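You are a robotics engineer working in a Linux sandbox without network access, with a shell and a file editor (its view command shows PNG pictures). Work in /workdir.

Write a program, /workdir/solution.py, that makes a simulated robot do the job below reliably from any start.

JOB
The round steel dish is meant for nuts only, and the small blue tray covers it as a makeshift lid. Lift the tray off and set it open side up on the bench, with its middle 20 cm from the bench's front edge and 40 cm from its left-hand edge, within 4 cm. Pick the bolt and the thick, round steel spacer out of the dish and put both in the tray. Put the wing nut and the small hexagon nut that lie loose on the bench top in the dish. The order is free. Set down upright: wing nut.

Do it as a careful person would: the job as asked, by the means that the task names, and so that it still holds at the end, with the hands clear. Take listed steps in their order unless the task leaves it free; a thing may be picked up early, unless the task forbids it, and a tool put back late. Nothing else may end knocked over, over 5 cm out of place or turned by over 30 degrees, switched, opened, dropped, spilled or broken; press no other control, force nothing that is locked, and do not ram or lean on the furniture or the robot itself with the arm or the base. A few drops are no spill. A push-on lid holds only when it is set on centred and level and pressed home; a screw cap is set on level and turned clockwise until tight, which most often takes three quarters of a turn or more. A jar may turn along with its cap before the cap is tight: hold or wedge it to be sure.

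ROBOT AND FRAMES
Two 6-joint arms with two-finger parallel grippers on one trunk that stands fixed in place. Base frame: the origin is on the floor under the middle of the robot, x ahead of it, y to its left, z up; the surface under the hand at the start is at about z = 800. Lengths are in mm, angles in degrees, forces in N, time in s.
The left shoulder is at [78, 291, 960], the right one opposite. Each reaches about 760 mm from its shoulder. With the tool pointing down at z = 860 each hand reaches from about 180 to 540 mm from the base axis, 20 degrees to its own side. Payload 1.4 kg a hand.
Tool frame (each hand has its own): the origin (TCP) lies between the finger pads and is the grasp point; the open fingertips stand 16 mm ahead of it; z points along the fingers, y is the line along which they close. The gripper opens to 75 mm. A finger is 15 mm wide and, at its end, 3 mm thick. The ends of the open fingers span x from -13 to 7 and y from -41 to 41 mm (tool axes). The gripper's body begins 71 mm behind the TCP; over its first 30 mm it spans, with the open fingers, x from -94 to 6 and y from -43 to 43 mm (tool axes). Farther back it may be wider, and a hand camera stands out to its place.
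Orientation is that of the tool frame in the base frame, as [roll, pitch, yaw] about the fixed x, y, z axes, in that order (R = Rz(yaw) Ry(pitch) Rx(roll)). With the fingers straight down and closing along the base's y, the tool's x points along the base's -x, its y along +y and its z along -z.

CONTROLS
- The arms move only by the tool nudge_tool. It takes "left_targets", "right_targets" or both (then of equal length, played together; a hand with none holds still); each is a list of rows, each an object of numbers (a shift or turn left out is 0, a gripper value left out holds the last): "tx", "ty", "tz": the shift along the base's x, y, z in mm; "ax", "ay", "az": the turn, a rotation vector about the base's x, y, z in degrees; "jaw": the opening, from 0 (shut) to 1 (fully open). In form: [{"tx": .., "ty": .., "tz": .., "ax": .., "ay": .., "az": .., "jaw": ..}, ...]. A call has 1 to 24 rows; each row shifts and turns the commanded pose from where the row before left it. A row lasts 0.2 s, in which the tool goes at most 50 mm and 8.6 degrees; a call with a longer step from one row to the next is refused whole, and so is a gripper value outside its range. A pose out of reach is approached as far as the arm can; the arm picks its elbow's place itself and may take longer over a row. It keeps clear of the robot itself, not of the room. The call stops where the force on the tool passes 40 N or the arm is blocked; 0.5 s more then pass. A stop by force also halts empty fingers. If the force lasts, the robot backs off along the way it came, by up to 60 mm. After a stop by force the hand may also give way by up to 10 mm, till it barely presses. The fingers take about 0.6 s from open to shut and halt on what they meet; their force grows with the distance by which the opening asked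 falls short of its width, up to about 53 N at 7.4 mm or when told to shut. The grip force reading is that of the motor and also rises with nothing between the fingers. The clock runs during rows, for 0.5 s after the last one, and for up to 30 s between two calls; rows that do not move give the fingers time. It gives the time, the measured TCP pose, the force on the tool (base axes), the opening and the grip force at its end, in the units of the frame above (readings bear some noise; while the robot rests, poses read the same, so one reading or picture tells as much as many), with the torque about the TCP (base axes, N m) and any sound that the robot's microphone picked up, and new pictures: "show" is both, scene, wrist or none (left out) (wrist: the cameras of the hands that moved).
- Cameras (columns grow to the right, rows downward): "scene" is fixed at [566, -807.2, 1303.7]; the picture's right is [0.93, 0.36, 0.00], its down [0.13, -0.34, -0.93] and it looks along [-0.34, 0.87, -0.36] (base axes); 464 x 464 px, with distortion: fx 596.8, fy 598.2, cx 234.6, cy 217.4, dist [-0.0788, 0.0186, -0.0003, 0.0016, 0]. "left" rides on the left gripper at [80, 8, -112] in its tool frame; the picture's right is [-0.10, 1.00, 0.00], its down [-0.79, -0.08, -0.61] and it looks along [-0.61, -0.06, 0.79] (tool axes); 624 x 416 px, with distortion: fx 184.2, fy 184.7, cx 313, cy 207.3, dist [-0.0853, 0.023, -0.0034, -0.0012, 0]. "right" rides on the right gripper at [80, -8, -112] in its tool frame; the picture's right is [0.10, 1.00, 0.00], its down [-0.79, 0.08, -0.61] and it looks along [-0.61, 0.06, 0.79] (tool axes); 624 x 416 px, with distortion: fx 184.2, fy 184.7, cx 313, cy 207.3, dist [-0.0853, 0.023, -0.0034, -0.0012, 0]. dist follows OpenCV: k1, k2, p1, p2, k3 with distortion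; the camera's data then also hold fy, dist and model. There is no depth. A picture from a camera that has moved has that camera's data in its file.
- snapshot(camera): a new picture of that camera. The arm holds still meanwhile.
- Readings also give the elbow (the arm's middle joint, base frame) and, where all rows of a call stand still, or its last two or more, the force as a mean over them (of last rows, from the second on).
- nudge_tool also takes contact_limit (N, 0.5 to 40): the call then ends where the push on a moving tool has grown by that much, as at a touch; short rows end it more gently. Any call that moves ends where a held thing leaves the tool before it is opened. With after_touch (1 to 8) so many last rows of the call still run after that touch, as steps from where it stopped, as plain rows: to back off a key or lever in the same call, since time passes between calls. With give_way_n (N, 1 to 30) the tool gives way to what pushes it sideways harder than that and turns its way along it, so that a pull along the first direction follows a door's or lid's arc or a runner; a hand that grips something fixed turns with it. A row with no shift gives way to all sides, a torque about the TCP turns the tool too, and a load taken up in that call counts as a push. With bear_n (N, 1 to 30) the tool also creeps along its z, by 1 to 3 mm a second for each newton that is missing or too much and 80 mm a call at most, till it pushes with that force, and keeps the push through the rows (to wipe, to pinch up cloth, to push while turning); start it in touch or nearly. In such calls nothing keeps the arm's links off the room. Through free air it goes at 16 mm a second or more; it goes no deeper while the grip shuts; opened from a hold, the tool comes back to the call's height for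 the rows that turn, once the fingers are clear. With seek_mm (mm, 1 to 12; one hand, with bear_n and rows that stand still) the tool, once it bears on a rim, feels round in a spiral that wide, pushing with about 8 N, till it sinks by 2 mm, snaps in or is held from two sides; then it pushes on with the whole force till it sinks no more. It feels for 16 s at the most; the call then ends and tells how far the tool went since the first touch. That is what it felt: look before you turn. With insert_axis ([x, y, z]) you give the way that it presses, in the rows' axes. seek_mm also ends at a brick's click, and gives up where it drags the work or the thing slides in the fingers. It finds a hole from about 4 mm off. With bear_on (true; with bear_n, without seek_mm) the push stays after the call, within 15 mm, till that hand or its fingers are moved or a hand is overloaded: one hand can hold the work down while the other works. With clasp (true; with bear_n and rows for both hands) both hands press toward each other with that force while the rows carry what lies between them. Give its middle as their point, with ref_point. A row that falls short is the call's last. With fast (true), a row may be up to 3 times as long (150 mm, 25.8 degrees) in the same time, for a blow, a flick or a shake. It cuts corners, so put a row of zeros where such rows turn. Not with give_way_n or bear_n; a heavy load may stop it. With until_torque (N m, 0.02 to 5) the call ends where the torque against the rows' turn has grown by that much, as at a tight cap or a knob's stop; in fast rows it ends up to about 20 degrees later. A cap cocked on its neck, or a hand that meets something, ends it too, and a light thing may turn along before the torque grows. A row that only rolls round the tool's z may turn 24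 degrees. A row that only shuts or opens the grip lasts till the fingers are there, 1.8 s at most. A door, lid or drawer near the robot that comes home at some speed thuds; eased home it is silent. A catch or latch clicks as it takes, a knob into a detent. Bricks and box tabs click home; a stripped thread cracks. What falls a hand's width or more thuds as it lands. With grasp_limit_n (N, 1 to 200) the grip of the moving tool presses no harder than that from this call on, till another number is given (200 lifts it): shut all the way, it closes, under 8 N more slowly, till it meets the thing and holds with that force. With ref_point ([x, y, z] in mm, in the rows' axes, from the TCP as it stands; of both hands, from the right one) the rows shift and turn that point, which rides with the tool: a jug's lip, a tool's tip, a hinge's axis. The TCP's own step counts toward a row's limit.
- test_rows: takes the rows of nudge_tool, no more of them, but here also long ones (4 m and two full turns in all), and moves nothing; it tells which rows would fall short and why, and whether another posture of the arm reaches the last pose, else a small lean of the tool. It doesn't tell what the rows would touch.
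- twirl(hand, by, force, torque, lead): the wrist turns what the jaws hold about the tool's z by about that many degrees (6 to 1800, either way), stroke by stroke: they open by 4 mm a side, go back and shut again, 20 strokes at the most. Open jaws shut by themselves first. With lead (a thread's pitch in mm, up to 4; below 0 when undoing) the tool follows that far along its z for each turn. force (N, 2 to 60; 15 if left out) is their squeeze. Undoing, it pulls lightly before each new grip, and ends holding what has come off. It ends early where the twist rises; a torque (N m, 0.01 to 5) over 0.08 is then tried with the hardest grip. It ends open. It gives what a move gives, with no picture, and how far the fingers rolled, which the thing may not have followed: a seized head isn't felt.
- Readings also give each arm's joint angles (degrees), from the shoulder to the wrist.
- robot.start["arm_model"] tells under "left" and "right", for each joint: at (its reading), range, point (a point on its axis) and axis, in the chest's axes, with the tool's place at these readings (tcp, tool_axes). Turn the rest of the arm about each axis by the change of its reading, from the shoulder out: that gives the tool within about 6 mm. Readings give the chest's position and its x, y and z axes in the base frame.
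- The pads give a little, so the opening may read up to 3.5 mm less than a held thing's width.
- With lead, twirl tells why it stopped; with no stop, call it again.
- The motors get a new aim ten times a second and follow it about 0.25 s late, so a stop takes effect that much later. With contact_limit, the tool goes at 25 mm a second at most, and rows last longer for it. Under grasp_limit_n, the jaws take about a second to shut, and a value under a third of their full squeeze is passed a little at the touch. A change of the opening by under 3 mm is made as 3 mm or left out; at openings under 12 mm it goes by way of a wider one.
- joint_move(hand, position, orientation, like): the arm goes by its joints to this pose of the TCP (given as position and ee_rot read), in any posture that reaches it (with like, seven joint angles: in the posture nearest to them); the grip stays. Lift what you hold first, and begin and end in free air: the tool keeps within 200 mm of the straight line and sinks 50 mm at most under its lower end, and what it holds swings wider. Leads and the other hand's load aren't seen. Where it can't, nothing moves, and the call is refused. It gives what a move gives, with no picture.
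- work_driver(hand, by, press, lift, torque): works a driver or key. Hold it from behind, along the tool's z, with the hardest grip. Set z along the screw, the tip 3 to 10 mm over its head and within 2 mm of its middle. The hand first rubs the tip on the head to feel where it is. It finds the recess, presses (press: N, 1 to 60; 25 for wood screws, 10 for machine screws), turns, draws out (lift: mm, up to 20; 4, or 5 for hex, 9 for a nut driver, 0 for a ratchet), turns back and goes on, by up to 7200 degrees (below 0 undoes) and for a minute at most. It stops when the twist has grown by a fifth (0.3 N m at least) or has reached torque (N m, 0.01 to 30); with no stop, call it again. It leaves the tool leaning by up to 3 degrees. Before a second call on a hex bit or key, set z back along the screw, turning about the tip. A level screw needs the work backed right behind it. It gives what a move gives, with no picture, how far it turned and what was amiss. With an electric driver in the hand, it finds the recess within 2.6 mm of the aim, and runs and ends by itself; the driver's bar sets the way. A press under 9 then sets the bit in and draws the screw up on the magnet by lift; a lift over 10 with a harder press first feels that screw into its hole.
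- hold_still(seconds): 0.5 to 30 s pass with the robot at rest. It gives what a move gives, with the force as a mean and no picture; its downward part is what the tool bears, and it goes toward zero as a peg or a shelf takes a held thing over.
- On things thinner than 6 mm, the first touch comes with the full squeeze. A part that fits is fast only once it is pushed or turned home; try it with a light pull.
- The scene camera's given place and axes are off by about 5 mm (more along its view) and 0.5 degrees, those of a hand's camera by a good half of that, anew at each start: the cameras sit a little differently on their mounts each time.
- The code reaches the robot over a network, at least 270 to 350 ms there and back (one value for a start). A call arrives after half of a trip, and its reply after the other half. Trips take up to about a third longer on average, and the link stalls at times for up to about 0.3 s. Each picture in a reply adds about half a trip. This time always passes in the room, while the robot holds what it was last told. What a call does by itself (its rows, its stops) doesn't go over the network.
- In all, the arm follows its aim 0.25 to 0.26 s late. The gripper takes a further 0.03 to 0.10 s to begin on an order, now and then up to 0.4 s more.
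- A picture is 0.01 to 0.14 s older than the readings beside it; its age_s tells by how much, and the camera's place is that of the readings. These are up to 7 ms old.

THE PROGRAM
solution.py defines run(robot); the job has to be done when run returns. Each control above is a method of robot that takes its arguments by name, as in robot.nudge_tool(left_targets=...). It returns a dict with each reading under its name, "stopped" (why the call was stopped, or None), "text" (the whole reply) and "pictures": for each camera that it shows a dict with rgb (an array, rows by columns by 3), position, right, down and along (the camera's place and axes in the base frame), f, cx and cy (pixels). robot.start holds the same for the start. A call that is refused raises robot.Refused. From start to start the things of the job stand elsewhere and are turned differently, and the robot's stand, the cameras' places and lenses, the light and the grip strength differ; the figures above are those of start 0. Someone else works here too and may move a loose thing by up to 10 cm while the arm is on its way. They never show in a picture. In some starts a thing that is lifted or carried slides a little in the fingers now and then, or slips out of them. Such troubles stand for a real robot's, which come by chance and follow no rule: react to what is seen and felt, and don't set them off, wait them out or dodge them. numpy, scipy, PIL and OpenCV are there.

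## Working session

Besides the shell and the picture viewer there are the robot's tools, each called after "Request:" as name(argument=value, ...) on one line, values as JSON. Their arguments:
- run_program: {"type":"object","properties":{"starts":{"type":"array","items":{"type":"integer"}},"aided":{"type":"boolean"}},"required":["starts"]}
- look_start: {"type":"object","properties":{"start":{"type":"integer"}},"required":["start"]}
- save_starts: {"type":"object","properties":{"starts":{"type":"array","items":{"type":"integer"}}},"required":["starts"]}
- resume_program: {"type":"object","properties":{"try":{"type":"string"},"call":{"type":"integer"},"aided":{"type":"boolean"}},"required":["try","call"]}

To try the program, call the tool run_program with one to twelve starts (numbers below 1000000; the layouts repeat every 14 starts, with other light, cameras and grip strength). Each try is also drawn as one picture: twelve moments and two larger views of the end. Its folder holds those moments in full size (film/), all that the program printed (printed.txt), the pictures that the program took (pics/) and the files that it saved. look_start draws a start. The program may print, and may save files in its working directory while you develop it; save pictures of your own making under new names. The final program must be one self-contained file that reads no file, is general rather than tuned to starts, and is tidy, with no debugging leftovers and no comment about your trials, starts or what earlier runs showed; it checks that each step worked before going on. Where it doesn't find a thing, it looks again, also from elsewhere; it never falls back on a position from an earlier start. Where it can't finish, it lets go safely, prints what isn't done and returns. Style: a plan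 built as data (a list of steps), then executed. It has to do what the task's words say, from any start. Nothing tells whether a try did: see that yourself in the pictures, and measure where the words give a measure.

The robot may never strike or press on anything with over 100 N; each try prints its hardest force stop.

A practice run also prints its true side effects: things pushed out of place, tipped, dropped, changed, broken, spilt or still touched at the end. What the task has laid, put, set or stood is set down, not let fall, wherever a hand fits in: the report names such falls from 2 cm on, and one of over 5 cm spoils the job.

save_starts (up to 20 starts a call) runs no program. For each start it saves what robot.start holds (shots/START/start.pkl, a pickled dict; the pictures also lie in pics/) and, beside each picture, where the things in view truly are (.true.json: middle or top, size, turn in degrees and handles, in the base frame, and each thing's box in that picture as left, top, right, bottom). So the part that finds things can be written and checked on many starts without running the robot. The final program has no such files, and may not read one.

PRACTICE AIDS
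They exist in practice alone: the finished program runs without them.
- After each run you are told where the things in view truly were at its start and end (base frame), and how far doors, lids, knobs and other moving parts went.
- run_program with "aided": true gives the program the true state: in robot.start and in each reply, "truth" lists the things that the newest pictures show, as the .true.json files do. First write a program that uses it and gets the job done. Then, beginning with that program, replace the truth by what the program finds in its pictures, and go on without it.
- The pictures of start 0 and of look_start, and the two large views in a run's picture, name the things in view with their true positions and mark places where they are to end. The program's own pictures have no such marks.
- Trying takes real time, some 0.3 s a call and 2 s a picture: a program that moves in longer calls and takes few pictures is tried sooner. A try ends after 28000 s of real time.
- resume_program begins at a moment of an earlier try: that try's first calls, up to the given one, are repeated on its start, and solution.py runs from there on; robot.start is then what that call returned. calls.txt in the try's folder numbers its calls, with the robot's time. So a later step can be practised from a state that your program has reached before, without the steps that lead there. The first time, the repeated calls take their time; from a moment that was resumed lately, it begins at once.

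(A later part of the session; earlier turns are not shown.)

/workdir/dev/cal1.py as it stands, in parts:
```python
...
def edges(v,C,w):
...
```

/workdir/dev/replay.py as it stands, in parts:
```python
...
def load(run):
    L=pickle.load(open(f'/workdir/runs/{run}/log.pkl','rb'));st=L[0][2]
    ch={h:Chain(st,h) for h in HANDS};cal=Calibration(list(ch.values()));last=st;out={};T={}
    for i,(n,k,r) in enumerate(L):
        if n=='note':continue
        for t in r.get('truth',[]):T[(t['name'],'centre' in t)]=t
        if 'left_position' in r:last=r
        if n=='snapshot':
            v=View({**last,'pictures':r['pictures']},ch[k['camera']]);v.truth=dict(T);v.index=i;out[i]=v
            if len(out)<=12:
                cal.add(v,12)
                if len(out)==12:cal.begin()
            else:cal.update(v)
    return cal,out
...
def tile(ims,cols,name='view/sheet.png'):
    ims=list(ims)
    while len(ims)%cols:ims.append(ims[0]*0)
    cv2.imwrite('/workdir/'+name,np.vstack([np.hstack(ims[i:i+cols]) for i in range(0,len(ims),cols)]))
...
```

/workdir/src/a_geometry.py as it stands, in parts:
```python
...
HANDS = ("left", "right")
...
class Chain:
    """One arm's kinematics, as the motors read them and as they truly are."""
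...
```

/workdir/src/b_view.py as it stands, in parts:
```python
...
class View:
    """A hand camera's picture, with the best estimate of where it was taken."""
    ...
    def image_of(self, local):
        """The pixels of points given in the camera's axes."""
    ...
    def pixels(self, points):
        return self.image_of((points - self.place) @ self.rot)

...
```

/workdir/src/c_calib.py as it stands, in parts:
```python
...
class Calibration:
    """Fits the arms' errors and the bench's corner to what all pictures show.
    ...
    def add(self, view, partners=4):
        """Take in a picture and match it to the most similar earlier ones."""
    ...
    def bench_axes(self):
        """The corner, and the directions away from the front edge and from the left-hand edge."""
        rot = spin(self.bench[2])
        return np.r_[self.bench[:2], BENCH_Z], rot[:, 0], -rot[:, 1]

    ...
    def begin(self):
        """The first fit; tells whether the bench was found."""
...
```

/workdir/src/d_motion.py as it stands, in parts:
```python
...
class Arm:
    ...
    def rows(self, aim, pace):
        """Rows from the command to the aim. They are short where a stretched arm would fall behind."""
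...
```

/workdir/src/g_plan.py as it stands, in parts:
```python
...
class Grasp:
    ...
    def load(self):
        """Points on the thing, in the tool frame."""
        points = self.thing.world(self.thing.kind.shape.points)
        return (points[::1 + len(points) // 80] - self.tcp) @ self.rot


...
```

Request:
run_program(starts=[21,22,23,24,25,26,27,16], aided=true)

```text
start 21: the program ran to its end; ended at 256 s after 140 calls; force stops 0; side effects: none; picture: runs/011_start21/film.png
truly, at the start (base frame, mm): fuse tray middle [403.0, 20.0, 850.0], turned -90.0 degrees; workbench top top [550.0, -40.0, 800.0], turned -90.0 degrees; bolt middle [403.0, 40.0, 823.0], turned -90.0 degrees; fuse tray top [403.0, 20.0, 845.0], turned -90.0 degrees; wing nut middle [418.0, 199.0, 810.0], turned 177.0 degrees; nut dish top [403.0, 20.0, 814.0], turned -90.0 degrees; nut middle [387.0, 166.0, 804.0], turned -84.0 degrees; steel parts dish middle [403.0, 20.0, 821.0], turned -90.0 degrees; insulating tape middle [503.0, 190.0, 809.0], turned -90.0 degrees; flat screwdriver middle [568.0, 10.0, 815.0], turned -94.0 degrees; cross screwdriver middle [623.0, 0.0, 815.0], turned -82.0 degrees
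truly, at the end (base frame, mm): fuse tray middle [490.0, -138.0, 808.0], turned -89.0 degrees; workbench top top [550.0, -40.0, 800.0], turned -90.0 degrees; bolt middle [490.0, -119.0, 813.0], turned -90.0 degrees; fuse tray top [490.0, -138.0, 803.0], turned -89.0 degrees; steel spacer middle [489.0, -165.0, 811.0], turned -90.0 degrees; wing nut middle [403.0, 44.0, 824.0], turned -173.0 degrees; nut dish top [403.0, 20.0, 814.0], turned -90.0 degrees; nut middle [378.0, 20.0, 818.0], turned -84.0 degrees; insulating tape middle [503.0, 190.0, 809.0], turned -90.0 degrees; sponge middle [600.0, -350.0, 816.0]; mains lead plug middle [633.0, -450.0, 825.0], turned -90.0 degrees; bench socket knob middle [670.0, -525.0, 832.0], turned to 45.0 degrees (shut -45.0, open 45.0); steel parts dish middle [403.0, 20.0, 821.0], turned -90.0 degrees
truly, parts that move: bench socket knob turns from -45 (shut) to 45 (open) degrees: 45 at the start, 45 to 45 on the way, 45 at the end; fan start button slides from 0 (shut) to 4 (open) mm: -0 at the start, -0 to -0 on the way, -0 at the end; fan stop button slides from 0 (shut) to 4 (open) mm: -0 at the start, -0 to -0 on the way, -0 at the end; heater dial turns from 0 (shut) to 270 (open) degrees: 0 at the start, 0 to 0 on the way, 0 at the end
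the tray onto the bench right [90.  0.  0.] gap 1.9 dz -0.3
the bolt into the tray right [ 90. -10.   0.] gap 8.6 dz -2.3
the spacer into the tray right [90.  0.  0.] gap 19.8 dz -1.2
the hexagon nut into the dish left [-24.   0.   0.] gap 15.4 dz -0.4
the wing nut into the dish left [-3.  0.  0.] gap 11.5 dz -0.8
All done.

start 22: the program ran to its end; ended at 264 s after 141 calls; force stops 0; side effects: none; picture: runs/011_start22/film.png
truly, at the start (base frame, mm): fuse tray middle [519.0, 20.0, 850.0], turned -90.0 degrees; workbench top top [500.0, -40.0, 800.0], turned -90.0 degrees; bolt middle [519.0, 40.0, 823.0], turned -90.0 degrees; fuse tray top [519.0, 20.0, 845.0], turned -90.0 degrees; steel spacer middle [519.0, -10.0, 821.0], turned -90.0 degrees; wing nut middle [377.0, 76.0, 810.0], turned 73.0 degrees; nut dish top [519.0, 20.0, 814.0], turned -90.0 degrees; nut middle [433.0, 211.0, 804.0], turned 78.0 degrees; steel parts dish middle [519.0, 20.0, 821.0], turned -90.0 degrees; insulating tape middle [619.0, 190.0, 809.0], turned -90.0 degrees; sponge middle [550.0, -350.0, 816.0]; flat screwdriver middle [684.0, 10.0, 815.0], turned -94.0 degrees
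truly, at the end (base frame, mm): fuse tray middle [439.0, -144.0, 808.0], turned -92.0 degrees; workbench top top [500.0, -40.0, 800.0], turned -90.0 degrees; bolt middle [440.0, -123.0, 813.0], turned -82.0 degrees; fuse tray top [439.0, -144.0, 803.0], turned -92.0 degrees; steel spacer middle [438.0, -171.0, 811.0], turned -71.0 degrees; wing nut middle [503.0, 2.0, 824.0], turned 124.0 degrees; nut dish top [519.0, 20.0, 814.0], turned -90.0 degrees; nut middle [499.0, 38.0, 818.0], turned 77.0 degrees; sponge middle [550.0, -350.0, 816.0]; mains lead plug middle [583.0, -450.0, 825.0], turned -90.0 degrees; bench socket knob middle [620.0, -525.0, 832.0], turned to 45.0 degrees (shut -45.0, open 45.0); spare breaker middle [719.0, 420.0, 1065.0], turned -90.0 degrees; insulating tape middle [619.0, 190.0, 809.0], turned -90.0 degrees; mains lead connector middle [528.0, -756.0, 810.0], turned 0.0 degrees
truly, parts that move: third spare breaker switch turns from 0 (shut) to 76 (open) degrees: -0 at the start, -0 to -0 on the way, -0 at the end; second spare breaker switch turns from 0 (shut) to 76 (open) degrees: -0 at the start, -0 to -0 on the way, -0 at the end; bench socket knob turns from -45 (shut) to 45 (open) degrees: 45 at the start, 45 to 45 on the way, 45 at the end; fan start button slides from 0 (shut) to 4 (open) mm: -0 at the start, -0 to -0 on the way, -0 at the end; fan stop button slides from 0 (shut) to 4 (open) mm: -0 at the start, -0 to -0 on the way, -0 at the end; heater dial turns from 0 (shut) to 270 (open) degrees: 0 at the start, 0 to 0 on the way, 0 at the end
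the tray onto the bench left [-90. -30.   0.] gap 1.8 dz 1.8
the bolt into the tray left [-90. -30.   0.] gap 8.3 dz -1.3
the spacer into the tray left [-90. -35.  -0.] gap 20.0 dz -2.8
the hexagon nut into the dish left [-42. -15.   0.] gap 15.1 dz -0.2
the wing nut into the dish left [-107.  -20.    0.] gap 11.4 dz 0.3
All done.

start 23: the program ran to its end; ended at 286 s after 148 calls; force stops 0; side effects: none; picture: runs/011_start23/film.png
truly, at the start (base frame, mm): fuse tray middle [460.0, 5.0, 850.0], turned -90.0 degrees; workbench top top [500.0, -90.0, 800.0], turned -90.0 degrees; fuse tray top [460.0, 5.0, 845.0], turned -90.0 degrees; wing nut middle [294.0, 110.0, 810.0], turned -82.0 degrees; nut dish top [460.0, 5.0, 814.0], turned -90.0 degrees; nut middle [505.0, 112.0, 804.0], turned -112.0 degrees; steel parts dish middle [460.0, 5.0, 821.0], turned -90.0 degrees; insulating tape middle [560.0, 175.0, 809.0], turned -90.0 degrees; flat screwdriver middle [625.0, -5.0, 815.0], turned -94.0 degrees; sponge middle [550.0, -400.0, 816.0]; cross screwdriver middle [680.0, -15.0, 815.0], turned -82.0 degrees
truly, at the end (base frame, mm): fuse tray middle [438.0, -188.0, 808.0], turned -90.0 degrees; workbench top top [500.0, -90.0, 800.0], turned -90.0 degrees; bolt middle [438.0, -169.0, 813.0], turned -91.0 degrees; fuse tray top [438.0, -188.0, 803.0], turned -90.0 degrees; steel spacer middle [437.0, -218.0, 811.0], turned -90.0 degrees; wing nut middle [436.0, 5.0, 824.0], turned -111.0 degrees; nut dish top [460.0, 5.0, 814.0], turned -90.0 degrees; nut middle [459.0, 30.0, 818.0], turned -112.0 degrees; sponge middle [550.0, -400.0, 816.0]; mains lead plug middle [583.0, -500.0, 825.0], turned -90.0 degrees;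 bench socket knob middle [620.0, -575.0, 832.0], turned to 45.0 degrees (shut -45.0, open 45.0); insulating tape middle [560.0, 175.0, 809.0], turned -90.0 degrees
truly, parts that move: third spare breaker switch turns from 0 (shut) to 76 (open) degrees: -0 at the start, -0 to -0 on the way, -0 at the end; fourth spare breaker switch turns from 0 (shut) to 76 (open) degrees: -0 at the start, -0 to -0 on the way, -0 at the end; second spare breaker switch turns from 0 (shut) to 76 (open) degrees: -0 at the start, -0 to -0 on the way, -0 at the end; bench socket knob turns from -45 (shut) to 45 (open) degrees: 45 at the start, 45 to 45 on the way, 45 at the end; first spare breaker switch turns from 0 (shut) to 76 (open) degrees: -0 at the start, -0 to -0 on the way, -0 at the end; fan start button slides from 0 (shut) to 4 (open) mm: -0 at the start, -0 to -0 on the way, -0 at the end; fan stop button slides from 0 (shut) to 4 (open) mm: -0 at the start, -0 to -0 on the way, -0 at the end; heater dial turns from 0 (shut) to 270 (open) degrees: 0 at the start, 0 to 0 on the way, 0 at the end
the tray onto the bench right [90. -5.  0.] gap 1.9 dz -0.4
the bolt into the tray right [ 90. -20.   0.] gap 8.3 dz -0.8
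the spacer into the tray right [ 90. -10.   0.] gap 19.9 dz -1.3
the hexagon nut into the dish left [68.  0.  0.] gap 15.3 dz 0.4
  not near wing nut [352.0, 104.0, 810.0]
the wing nut into the dish left [-81.   0.   0.] gap 11.6 dz -0.5
All done.

start 24: the program ran to its end; ended at 311 s after 162 calls; force stops 0; side effects: none; picture: runs/011_start24/film.png
truly, at the start (base frame, mm): fuse tray middle [456.0, 20.0, 850.0], turned -90.0 degrees; workbench top top [600.0, -40.0, 800.0], turned -90.0 degrees; bolt middle [456.0, 40.0, 823.0], turned -90.0 degrees; fuse tray top [456.0, 20.0, 845.0], turned -90.0 degrees; steel spacer middle [456.0, -10.0, 821.0], turned -90.0 degrees; wing nut middle [380.0, 177.0, 810.0], turned 180.0 degrees; nut middle [472.0, 168.0, 804.0], turned -47.0 degrees; steel parts dish middle [456.0, 20.0, 821.0], turned -90.0 degrees; insulating tape middle [556.0, 190.0, 809.0], turned -90.0 degrees; flat screwdriver middle [621.0, 10.0, 815.0], turned -94.0 degrees
truly, at the end (base frame, mm): fuse tray middle [536.0, -134.0, 808.0], turned -87.0 degrees; workbench top top [600.0, -40.0, 800.0], turned -90.0 degrees; bolt middle [537.0, -152.0, 813.0], turned -91.0 degrees; fuse tray top [536.0, -134.0, 803.0], turned -87.0 degrees; steel spacer middle [535.0, -103.0, 811.0], turned -82.0 degrees; wing nut middle [463.0, 46.0, 824.0], turned -129.0 degrees; nut dish top [456.0, 20.0, 814.0], turned -90.0 degrees; nut middle [430.0, 32.0, 818.0], turned -56.0 degrees; insulating tape middle [556.0, 190.0, 809.0], turned -90.0 degrees; sponge middle [650.0, -350.0, 816.0]; mains lead plug middle [683.0, -450.0, 825.0], turned -90.0 degrees; steel parts dish middle [456.0, 20.0, 821.0], turned -90.0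 degrees
truly, parts that move: fan start button slides from 0 (shut) to 4 (open) mm: -0 at the start, -0 to -0 on the way, -0 at the end; fan stop button slides from 0 (shut) to 4 (open) mm: -0 at the start, -0 to -0 on the way, -0 at the end; heater dial turns from 0 (shut) to 270 (open) degrees: 0 at the start, 0 to 0 on the way, 0 at the end
Moving the tray onto the bench: the fingers do not hold the tray
  tilted tray [455.0, 28.0, 843.0] 7
  tilted tray [455.0, 28.0, 843.0] 7
the tray onto the bench right [ 93. -10.  -0.] gap 2.0 dz 5.8
the bolt into the tray right [ 90. -20.   0.] gap 8.2 dz -1.1
the spacer into the tray right [ 90. -20.  -7.] gap 20.1 dz -1.0
  not near hexagon nut [430.0, 231.0, 804.0]
the hexagon nut into the dish left [3. 0. 0.] gap 15.5 dz -1.6
the wing nut into the dish left [-0.  0.  0.] gap 11.6 dz -0.7
All done.

start 25: the program ran to its end; ended at 616 s after 309 calls; force stops 0; side effects: stock spacer1 tipped; fuse tray was dropped, not set down; fuse tray was let fall 94 cm into its place; picture: runs/011_start25/film.png
truly, at the start (base frame, mm): fuse tray middle [476.0, 20.0, 850.0], turned -90.0 degrees; workbench top top [450.0, -40.0, 800.0], turned -90.0 degrees; bolt middle [476.0, 40.0, 823.0], turned -90.0 degrees; fuse tray top [476.0, 20.0, 845.0], turned -90.0 degrees; steel spacer middle [476.0, -10.0, 821.0], turned -90.0 degrees; wing nut middle [324.0, 199.0, 810.0], turned 86.0 degrees; nut dish top [476.0, 20.0, 814.0], turned -90.0 degrees; nut middle [404.0, 199.0, 804.0], turned -117.0 degrees; steel parts dish middle [476.0, 20.0, 821.0], turned -90.0 degrees; sponge middle [500.0, -350.0, 816.0]; insulating tape middle [576.0, 190.0, 809.0], turned -90.0 degrees; flat screwdriver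 middle [641.0, 10.0, 815.0], turned -94.0 degrees; fan start button middle [698.0, -205.0, 876.0], slid to -0.0 (shut 0.0, open 4.0); mains lead plug middle [533.0, -450.0, 825.0], turned -90.0 degrees; fan stop button middle [698.0, -265.0, 876.0], slid to -0.0 (shut 0.0, open 4.0)
truly, at the end (base frame, mm): workbench top top [450.0, -40.0, 800.0], turned -90.0 degrees; bolt middle [479.0, 41.0, 823.0], turned -86.0 degrees; steel spacer middle [437.0, 32.0, 824.0], turned -60.0 degrees; wing nut middle [324.0, 199.0, 810.0], turned 86.0 degrees; nut dish top [479.0, 18.0, 814.0], turned -86.0 degrees; nut middle [470.0, -15.0, 818.0], turned -139.0 degrees; sponge middle [500.0, -350.0, 816.0]; mains lead plug middle [533.0, -450.0, 825.0], turned -90.0 degrees; bench socket knob middle [570.0, -525.0, 832.0], turned to 45.0 degrees (shut -45.0, open 45.0); insulating tape middle [576.0, 190.0, 809.0], turned -90.0 degrees; fuse test button middle [698.0, -500.0, 876.0], slid to -0.0 (shut 0.0, open 4.0); heater dial middle [704.0, -340.0, 878.0], turned to 0.0 degrees (shut 0.0, open 270.0); mains lead connector middle [478.0, -756.0, 810.0], turned 0.0 degrees; fan stop button middle [698.0, -265.0, 876.0], slid to -0.0 (shut 0.0, open 4.0)
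truly, parts that move: fan start button slides from 0 (shut) to 4 (open) mm: -0 at the start, -0 to -0 on the way, -0 at the end; fan stop button slides from 0 (shut) to 4 (open) mm: -0 at the start, -0 to -0 on the way, -0 at the end; third spare breaker switch turns from 0 (shut) to 76 (open) degrees: -0 at the start, -0 to -0 on the way, -0 at the end; second spare breaker switch turns from 0 (shut) to 76 (open) degrees: -0 at the start, -0 to -0 on the way, -0 at the end; bench socket knob turns from -45 (shut) to 45 (open) degrees: 45 at the start, 45 to 45 on the way, 45 at the end; fuse test button slides from 0 (shut) to 4 (open) mm: -0 at the start, -0 to -0 on the way, -0 at the end; heater dial turns from 0 (shut) to 270 (open) degrees: 0 at the start, 0 to 0 on the way, 0 at the end; fourth spare breaker switch turns from 0 (shut) to 76 (open) degrees: -0 at the start, -0 to -0 on the way, -0 at the end
Moving the tray onto the bench: the fingers do not hold the tray
Moving the tray onto the bench: the fingers do not hold the tray
Moving the tray onto the bench: the fingers do not hold the tray
Moving the tray onto the bench: the fingers do not hold the tray
Moving the bolt into the tray: the fingers do not hold the bolt
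the bolt into the tray left [-86.  -5.   7.] gap 8.4 dz 11.8
  not near tray [346.0, 452.0, 8.0]
the bolt into the tray left [-87.  -5.   7.] gap 8.6 dz 4.0
  not near tray [346.0, 452.0, 8.0]
the bolt into the tray left [-87.  -5.   7.] gap 8.4 dz -2.7
  not near tray [346.0, 452.0, 8.0]
the spacer into the tray left [-26. -30.   0.] gap 20.5 dz -4.8
  not near tray [346.0, 452.0, 8.0]
  not near spacer [437.0, 32.0, 824.0]
  tilted spacer [437.0, 32.0, 824.0] 90
Moving the spacer into the tray: there is no clear way to move the spacer into the tray
  tilted spacer [437.0, 32.0, 824.0] 90
Moving the spacer into the tray: there is no clear way to move the spacer into the tray
  tilted spacer [437.0, 32.0, 824.0] 90
Moving the spacer into the tray: there is no clear way to move the spacer into the tray
  tilted spacer [437.0, 32.0, 824.0] 90
the hexagon nut into the dish left [  3. -15.  -7.] gap 15.1 dz -2.4
Moving the wing nut into the dish: there is no clear way to move the wing nut into the dish
  not near wing nut [324.0, 199.0, 810.0]
Moving the wing nut into the dish: there is no clear way to move the wing nut into the dish
Moving the wing nut into the dish: there is no clear way to move the wing nut into the dish
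Moving the wing nut into the dish: there is no clear way to move the wing nut into the dish
  not near wing nut [324.0, 199.0, 810.0]
  not near tray [346.0, 452.0, 8.0]
  not near tray [346.0, 452.0, 8.0]
  not near tray [346.0, 452.0, 8.0]
  not near tray [346.0, 452.0, 8.0]
  not near tray [346.0, 452.0, 8.0]
  not near tray [346.0, 452.0, 8.0]
  not near tray [346.0, 452.0, 8.0]
  not near tray [346.0, 452.0, 8.0]
  not near tray [346.0, 452.0, 8.0]
the tray is not in sight
Not done: the tray onto the bench the bolt into the tray the spacer into the tray the hexagon nut into the dish the wing nut into the dish

start 26: the program ran to its end; ended at 269 s after 144 calls; force stops 0; side effects: none; picture: runs/011_start26/film.png
truly, at the start (base frame, mm): fuse tray middle [512.0, 70.0, 850.0], turned -90.0 degrees; workbench top top [450.0, 10.0, 800.0], turned -90.0 degrees; fuse tray top [512.0, 70.0, 845.0], turned -90.0 degrees; wing nut middle [418.0, 249.0, 810.0], turned 147.0 degrees; nut dish top [512.0, 70.0, 814.0], turned -90.0 degrees; nut middle [562.0, 178.0, 804.0], turned -114.0 degrees; steel parts dish middle [512.0, 70.0, 821.0], turned -90.0 degrees; sponge middle [500.0, -300.0, 816.0]; insulating tape middle [612.0, 240.0, 809.0], turned -90.0 degrees; flat screwdriver middle [677.0, 60.0, 815.0], turned -94.0 degrees; mains lead plug middle [533.0, -400.0, 825.0], turned -90.0 degrees
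truly, at the end (base frame, mm): fuse tray middle [390.0, -90.0, 808.0], turned -121.0 degrees; workbench top top [450.0, 10.0, 800.0], turned -90.0 degrees; bolt middle [388.0, -73.0, 813.0], turned -112.0 degrees; fuse tray top [390.0, -90.0, 803.0], turned -121.0 degrees; steel spacer middle [378.0, -119.0, 811.0], turned -121.0 degrees; wing nut middle [490.0, 72.0, 824.0], turned 67.0 degrees; nut dish top [512.0, 70.0, 814.0], turned -90.0 degrees; nut middle [524.0, 56.0, 818.0], turned -114.0 degrees; mains lead plug middle [533.0, -400.0, 825.0], turned -90.0 degrees; sponge middle [500.0, -300.0, 816.0]; bench socket knob middle [570.0, -475.0, 832.0], turned to 45.0 degrees (shut -45.0, open 45.0); spare breaker middle [669.0, 470.0, 1065.0], turned -90.0 degrees; insulating tape middle [612.0, 240.0, 809.0], turned -90.0 degrees; fuse test button middle [698.0, -450.0, 876.0], slid to -0.0 (shut 0.0, open 4.0); heater dial middle [704.0, -290.0, 878.0], turned to 0.0 degrees (shut 0.0, open 270.0); steel parts dish middle [512.0, 70.0, 821.0], turned -90.0 degrees
truly, parts that move: third spare breaker switch turns from 0 (shut) to 76 (open) degrees: -0 at the start, -0 to -0 on the way, -0 at the end; second spare breaker switch turns from 0 (shut) to 76 (open) degrees: -0 at the start, -0 to -0 on the way, -0 at the end; first spare breaker switch turns from 0 (shut) to 76 (open) degrees: -0 at the start, -0 to -0 on the way, -0 at the end; bench socket knob turns from -45 (shut) to 45 (open) degrees: 45 at the start, 45 to 45 on the way, 45 at the end; fuse test button slides from 0 (shut) to 4 (open) mm: -0 at the start, -0 to -0 on the way, -0 at the end; heater dial turns from 0 (shut) to 270 (open) degrees: 0 at the start, 0 to 0 on the way, 0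 at the end; fan stop button slides from 0 (shut) to 4 (open) mm: -0 at the start, -0 to -0 on the way, -0 at the end; fan start button slides from 0 (shut) to 4 (open) mm: -0 at the start, -0 to -0 on the way, -0 at the end
the tray onto the bench left [-90.  -5.   0.] gap 2.0 dz -1.7
the bolt into the tray left [-90. -15.   0.] gap 8.4 dz -2.5
the spacer into the tray left [-30. -25.   0.] gap 20.6 dz -1.4
the hexagon nut into the dish left [-54. -20.   0.] gap 15.2 dz -3.9
the wing nut into the dish left [-33.   0.   0.] gap 11.4 dz -2.5
All done.

start 27: the program ran to its end; ended at 268 s after 144 calls; force stops 0; side effects: none; picture: runs/011_start27/film.png
truly, at the start (base frame, mm): fuse tray middle [553.0, 70.0, 850.0], turned -90.0 degrees; workbench top top [550.0, 10.0, 800.0], turned -90.0 degrees; bolt middle [553.0, 90.0, 823.0], turned -90.0 degrees; fuse tray top [553.0, 70.0, 845.0], turned -90.0 degrees; steel spacer middle [553.0, 40.0, 821.0], turned -90.0 degrees; wing nut middle [536.0, 170.0, 810.0], turned -163.0 degrees; nut dish top [553.0, 70.0, 814.0], turned -90.0 degrees; nut middle [517.0, 212.0, 804.0], turned -57.0 degrees; steel parts dish middle [553.0, 70.0, 821.0], turned -90.0 degrees; insulating tape middle [653.0, 240.0, 809.0], turned -90.0 degrees; sponge middle [600.0, -300.0, 816.0]
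truly, at the end (base frame, mm): fuse tray middle [488.0, -90.0, 808.0], turned -90.0 degrees; workbench top top [550.0, 10.0, 800.0], turned -90.0 degrees; bolt middle [484.0, -71.0, 813.0], turned -91.0 degrees; fuse tray top [488.0, -90.0, 803.0], turned -90.0 degrees; steel spacer middle [484.0, -120.0, 811.0], turned -60.0 degrees; wing nut middle [561.0, 96.0, 824.0], turned -124.0 degrees; nut dish top [553.0, 70.0, 814.0], turned -90.0 degrees; nut middle [528.0, 83.0, 818.0], turned -98.0 degrees; sponge middle [600.0, -300.0, 816.0]; mains lead plug middle [633.0, -400.0, 825.0], turned -90.0 degrees; bench socket knob middle [670.0, -475.0, 832.0], turned to 45.0 degrees (shut -45.0, open 45.0); insulating tape middle [653.0, 240.0, 809.0], turned -90.0 degrees; mains lead connector middle [578.0, -706.0, 810.0], turned 0.0 degrees
truly, parts that move: bench socket knob turns from -45 (shut) to 45 (open) degrees: 45 at the start, 45 to 45 on the way, 45 at the end; fan start button slides from 0 (shut) to 4 (open) mm: -0 at the start, -0 to -0 on the way, -0 at the end; fan stop button slides from 0 (shut) to 4 (open) mm: -0 at the start, -0 to -0 on the way, -0 at the end; heater dial turns from 0 (shut) to 270 (open) degrees: 0 at the start, 0 to 0 on the way, 0 at the end
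the tray onto the bench left [-90. -30.   0.] gap 1.8 dz 0.6
the bolt into the tray left [-90. -35.   0.] gap 8.0 dz -1.9
the spacer into the tray left [-75. -35.   0.] gap 20.6 dz -2.8
the hexagon nut into the dish left [  3. -15.   0.] gap 15.4 dz -1.9
the wing nut into the dish left [ 17.  -5. -14.] gap 11.9 dz -1.5
All done.

start 16: the program ran to its end; ended at 266 s after 141 calls; force stops 0; side effects: none; picture: runs/011_start16/film.png
truly, at the start (base frame, mm): fuse tray middle [424.0, 20.0, 850.0], turned -90.0 degrees; bolt middle [424.0, 40.0, 823.0], turned -90.0 degrees; fuse tray top [424.0, 20.0, 845.0], turned -90.0 degrees; steel spacer middle [424.0, -10.0, 821.0], turned -90.0 degrees; wing nut middle [316.0, 159.0, 810.0], turned 37.0 degrees; nut dish top [424.0, 20.0, 814.0], turned -90.0 degrees; nut middle [368.0, 199.0, 804.0], turned 146.0 degrees; steel parts dish middle [424.0, 20.0, 821.0], turned -90.0 degrees; insulating tape middle [524.0, 190.0, 809.0], turned -90.0 degrees; flat screwdriver middle [589.0, 10.0, 815.0], turned -94.0 degrees; cross screwdriver middle [644.0, 0.0, 815.0], turned -82.0 degrees
truly, at the end (base frame, mm): fuse tray middle [437.0, -140.0, 808.0], turned -92.0 degrees; workbench top top [500.0, -40.0, 800.0], turned -90.0 degrees; bolt middle [436.0, -121.0, 813.0], turned -92.0 degrees; fuse tray top [437.0, -140.0, 803.0], turned -92.0 degrees; steel spacer middle [437.0, -169.0, 811.0], turned -91.0 degrees; wing nut middle [448.0, 23.0, 824.0], turned 37.0 degrees; nut dish top [424.0, 20.0, 814.0], turned -90.0 degrees; nut middle [398.0, 31.0, 818.0], turned 147.0 degrees; sponge middle [550.0, -350.0, 816.0]; mains lead plug middle [583.0, -450.0, 825.0], turned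 -90.0 degrees; insulating tape middle [524.0, 190.0, 809.0], turned -90.0 degrees; bench socket knob middle [620.0, -525.0, 832.0], turned to 45.0 degrees (shut -45.0, open 45.0); spare breaker middle [718.0, 420.0, 1065.0], turned -90.0 degrees; steel parts dish middle [424.0, 20.0, 821.0], turned -90.0 degrees; mains lead connector middle [528.0, -756.0, 810.0], turned 0.0 degrees
truly, parts that move: third spare breaker switch turns from 0 (shut) to 76 (open) degrees: -0 at the start, -0 to -0 on the way, -0 at the end; second spare breaker switch turns from 0 (shut) to 76 (open) degrees: -0 at the start, -0 to -0 on the way, -0 at the end; bench socket knob turns from -45 (shut) to 45 (open) degrees: 45 at the start, 45 to 45 on the way, 45 at the end; fan start button slides from 0 (shut) to 4 (open) mm: -0 at the start, -0 to -0 on the way, -0 at the end; fan stop button slides from 0 (shut) to 4 (open) mm: -0 at the start, -0 to -0 on the way, -0 at the end; heater dial turns from 0 (shut) to 270 (open) degrees: 0 at the start, 0 to 0 on the way, 0 at the end
the tray onto the bench right [90. -5.  0.] gap 1.9 dz 4.6
the bolt into the tray right [ 90. -15.   0.] gap 8.4 dz 1.0
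the spacer into the tray right [ 90. -10.   0.] gap 19.8 dz -1.1
the hexagon nut into the dish left [-34.   0.   0.] gap 15.2 dz -0.8
the wing nut into the dish left [37.  0.  0.] gap 11.4 dz -0.0
All done.
```

```bash
cd /workdir && cat > dev/trace.py <<'EOF'
import sys,pickle,numpy as np
np.set_printoptions(linewidth=200,suppress=True,precision=1)
L=pickle.load(open(f'/workdir/runs/{sys.argv[1]}/log.pkl','rb'));a,b=int(sys.argv[2]),int(sys.argv[3]);last={}
for i,(n,k,r) in enumerate(L):
    ch=''
    if n!='note':
        for t in r.get('truth',[]) or []:
            if 'centre' in t and t['name'] in('fuse tray','steel parts dish','bolt','steel spacer','wing nut','nut'):
                x=(*map(int,t['centre']),int(t['yaw']),t['tilt'])
                if last.get(t['name'],x)!=x:ch+=f" <{t['name'].split()[-1]} {x}>"
                last[t['name']]=x
    if not a<=i<b:continue
    if n=='note':print(i,'note',*r);continue
    if n=='snapshot':print(i,'snap',k['camera'],ch);continue
    if n=='start':continue
    h='left' if 'left_targets' in k else 'right';rows=k.get(h+'_targets',[{}])
    print(i,h[0],len(rows),'j',rows[0].get('jaw') and round(rows[0]['jaw']*75),np.array(r[h+'_position']),np.array(r[h+'_ee_rot']).round(),'Fz',r[h+'_contact_force'][2],'gap',r[h+'_finger_gap'],r[h+'_gripper_force'],(r['stopped'] or '')[:70],ch)
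EOF
python3 dev/trace.py 011_start24 44 72; echo; python3 dev/trace.py 011_start25 44 85
```

```text
44 note spot hexagon nut 12 None None
45 r 22 j 23 [433.1  10.9 902.2] [176.  19. -91.] Fz 0.1 gap 23.4 0.1  
46 snap right 
47 note spot tray 1 [454.8  26.1 842. ] 15
48 r 2 j 23 [434.5  14.2 893.7] [176.  19. -91.] Fz 2.0 gap 23.4 0.1  
49 r 1 j None [432.7  14.7 890.1] [175.  18. -91.] Fz -2.7 gap 23.4 0.0  
50 r 3 j None [434.   14.5 890.7] [175.  19. -91.] Fz -1.2 gap 23.4 0.0  
51 r 1 j None [433.4  14.6 891.4] [175.  19. -91.] Fz 1.7 gap 23.4 0.0  
52 r 5 j None [434.3  16.  876.7] [176.  19. -91.] Fz 3.1 gap 23.4 0.1  
53 note above [0.5 1.1 6.9]
54 r 2 j None [434.6  15.6 876. ] [176.  19. -91.] Fz 5.2 gap 23.4 0.8  
55 r 1 j 0.0 [433.5  16.3 873. ] [176.  19. -91.] Fz 1.6 gap 0.0 39.0   <tray (461, 21, 850, -90, 0)>
56 r 1 j 12 [433.8  15.9 872.7] [176.  19. -91.] Fz -0.2 gap 11.9 0.0   <tray (455, 28, 843, -87, 7)>
57 r 3 j None [434.4  15.5 888. ] [176.  19. -91.] Fz -2.8 gap 11.9 0.1  
58 r 14 j 75 [457.   17.8 895.4] [-179.   20. -166.] Fz 0.9 gap 74.9 0.1  
59 snap right 
60 r 10 j 75 [434.6  42.  888.8] [ 176.   23. -109.] Fz 1.8 gap 74.9 0.1  
61 snap right 
62 note spot tray 2 [421.1  25.2 800. ] 170
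63 r 6 j 23 [423.1  21.7 877.6] [176.  16. -88.] Fz 1.5 gap 23.1 0.0  
64 snap right 
65 note spot tray 1 [454.5  32.1 827. ] 15
66 r 2 j 23 [420.   23.7 873.9] [179.  11. -88.] Fz -0.3 gap 23.1 0.0  
67 r 3 j None [421.5  23.3 857. ] [179.  11. -88.] Fz 1.7 gap 23.1 0.1  
68 note above [1.1 0.3 6.3]
69 r 5 j None [421.3  23.7 856.3] [179.  11. -88.] Fz 3.0 gap 23.1 0.1  
70 r 1 j 0.0 [422.   24.4 856.4] [180.  11. -87.] Fz 1.6 gap 2.0 56.8   <tray (457, 30, 844, -87, 7)>
71 r 5 j None [419.8  22.1 869. ] [179.  10. -88.] Fz -0.8 gap 2.0 57.2   <tray (455, 27, 855, -87, 7)>

44 note spot hexagon nut 12 None None
45 r 24 j 23 [444.9 -11.7 917.4] [-177.   11.  -94.] Fz 0.2 gap 22.7 0.0  
46 snap right 
47 note spot tray 1 [472.6   7.9 842. ] 15
48 r 1 j 23 [444.  -10.1 913.6] [-177.   11.  -94.] Fz 1.5 gap 22.7 0.2  
49 r 2 j None [443.4 -11.2 905.2] [-178.   11.  -94.] Fz 0.2 gap 22.7 0.0  
50 r 4 j None [445.2 -10.4 917.3] [-177.   11.  -94.] Fz -3.0 gap 22.7 0.0  
51 r 7 j None [443.5 -10.8 905.5] [-178.   11.  -94.] Fz -0.9 gap 22.7 0.0  
52 r 2 j None [444.3 -11.6 889.2] [-178.   11.  -94.] Fz 0.1 gap 22.7 0.1  
53 note above [ 0.7 -1.1  1.8]
54 r 2 j None [443.  -10.5 884.8] [-178.   11.  -94.] Fz -1.0 gap 22.7 0.0  
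55 r 1 j 0.0 [442.9 -10.5 884.7] [-178.   11.  -94.] Fz -0.2 gap 0.0 41.8  
56 r 1 j 12 [442.2 -11.2 885.4] [-178.   11.  -94.] Fz -0.1 gap 11.9 0.0  
57 r 2 j None [444.  -10.5 904.9] [-177.   11.  -94.] Fz -0.5 gap 11.9 0.0  
58 r 14 j 75 [477.8  -1.7 915. ] [ 178.   23. -176.] Fz 0.6 gap 75.1 0.1  
59 snap right 
60 r 10 j 75 [459.2  21.8 922.8] [-178.   22. -116.] Fz -1.4 gap 75.1 0.1  
61 snap right 
62 note spot tray 2 [437.9   5.8 800. ] 170
63 r 6 j 23 [445.   -4.3 923.1] [-178.   12.  -94.] Fz -3.5 gap 22.7 0.1  
64 snap right 
65 note spot tray 1 [472.1  12.5 842. ] 15
66 r 1 j 23 [443.3  -5.1 912.1] [-178.   11.  -94.] Fz 0.0 gap 22.7 0.1  
67 r 2 j None [446.6  -3.1 917.7] [-177.   11.  -94.] Fz 1.7 gap 22.7 0.0  
68 r 2 j None [443.8  -5.1 912.9] [-178.   11.  -94.] Fz 1.7 gap 22.7 0.1  
69 r 2 j None [444.3  -4.5 916.4] [-178.   11.  -94.] Fz -2.9 gap 22.7 0.0  
70 r 3 j None [443.7  -4.4 891.5] [-178.   11.  -94.] Fz 0.9 gap 22.7 0.1  
71 note above [-0.4  0.3 -0.2]
72 r 2 j None [443.3  -5.  888.1] [-178.   11.  -94.] Fz -0.6 gap 22.7 0.1  
73 r 1 j 0.0 [443.2  -5.1 888.2] [-178.   11.  -94.] Fz 0.3 gap 0.0 42.3  
74 r 1 j 12 [443.2  -5.1 888.3] [-178.   11.  -94.] Fz 0.6 gap 11.9 0.2  
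75 r 2 j None [443.6  -4.1 907.7] [-178.   11.  -94.] Fz -1.6 gap 11.9 0.0  
76 r 14 j 75 [476.9   3.2 917.5] [ 178.   23. -176.] Fz 0.8 gap 75.1 0.2  
77 snap right 
78 r 10 j 75 [456.3  26.  921.9] [-179.   22. -116.] Fz 0.9 gap 75.1 0.1  
79 snap right 
80 note spot tray 2 [437.9  10.1 800. ] 170
81 r 6 j 23 [443.1  -2.3 916.7] [-178.   16.  -94.] Fz 1.2 gap 23.2 0.1  
82 snap right 
83 note spot tray 1 [472.1  13.9 842. ] 15
84 r 1 j 23 [443.4  -3.  914.6] [-178.   15.  -94.] Fz 1.2 gap 23.2 0.1  
```

```bash
cd /workdir/dev && cat > z2.py <<'EOF'
from replay import *
L=pickle.load(open(f'/workdir/runs/{sys.argv[1]}/log.pkl','rb'));st=L[0][2]
ch={h:Chain(st,h) for h in HANDS};cal=Calibration(list(ch.values()));last=st
for n,k,r in L:
    if n=='note':continue
    if 'left_position' in r:last=r
    if n=='snapshot':
        cal.add(View({**last,'pictures':r['pictures']},ch[k['camera']]),12)
        if len(cal.views)==12:break
cal.begin();print(cal.bench)
for c in cal.chains:print(c.errors,c.mount_shift)
print([(i,j,len(a)) for i,j,a,b in cal.links])
corner,back,right=cal.bench_axes();ims=[]
for i,v in enumerate(cal.views):
    im=v.rgb[...,::-1].copy();print(i,v.slack)
    for P,c in ((corner+np.arange(0,650,10)[:,None]*right,(0,0,255)),(corner+np.arange(0,400,10)[:,None]*back,(0,0,255))):
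        for p in v.pixels(P):cv2.circle(im,tuple(np.round(p*16).astype(int)),16,c,-1,cv2.LINE_AA,4)
    for e in cal.edges[i]:
        for p in v.image_of(e[2]):cv2.circle(im,tuple(np.round(p*16).astype(int)),16,(0,255,0),-1,cv2.LINE_AA,4)
    cv2.putText(im,str(i),(4,16),0,0.55,(0,255,255),1);ims.append(im)
tile(ims,3)
EOF
python3 z2.py 011_start25
```

```text
[185.33 246.43   0.3 ]
[ -0.24  -0.31   0.87  -2.13  -3.     4.86   5.9  -22.82  17.97  -0.77   1.73  -0.34  -0.53  -0.04   2.39] [ 2.33 -0.22  0.18]
[  0.4   -0.58  -0.37   3.52  -1.45  -4.28  -5.9   22.82 -19.83  -0.23   0.01  -0.04   0.1    0.23   1.27] [ 1.86 -0.12  1.67]
[(np.int64(0), 1, 176), (np.int64(0), 3, 11), (np.int64(3), 4, 16), (np.int64(2), 4, 15), (np.int64(1), 5, 168), (np.int64(0), 5, 132), (np.int64(3), 6, 17), (np.int64(1), 6, 15), (np.int64(5), 6, 15), (np.int64(0), 6, 14), (np.int64(2), 6, 14), (np.int64(6), 7, 114), (np.int64(1), 7, 11), (np.int64(5), 7, 13), (np.int64(0), 7, 13), (np.int64(4), 9, 10), (np.int64(7), 11, 81), (np.int64(6), 11, 67), (np.int64(1), 11, 13), (np.int64(5), 11, 12), (np.int64(0), 11, 11)]
0 [ 0.16  0.12 -0.05  0.84  0.89 -0.6 ]
1 [-0.03  0.1   0.02 -0.02 -0.85  0.13]
2 [-0.36 -0.23 -0.14 -0.18 -0.33  0.08]
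3 [-0.12 -0.18  0.14 -0.27 -1.09 -1.49]
4 [-0.11  0.28  0.18  1.04  0.72  2.18]
5 [ 0.12  0.22 -0.11 -1.36  0.48 -0.15]
6 [ 0.11 -0.04  0.04 -1.08  0.44 -0.54]
7 [-0.14  0.05  0.03  0.59 -0.1  -0.32]
8 [-0.01  0.01 -0.01 -0.02 -0.    0.02]
9 [-0.   -0.04 -0.   -0.01  0.    0.06]
10 [ 0.06  0.01 -0.01 -0.    0.04  0.1 ]
11 [ 0.01  0.05 -0.01  0.47 -0.2   0.53]
```

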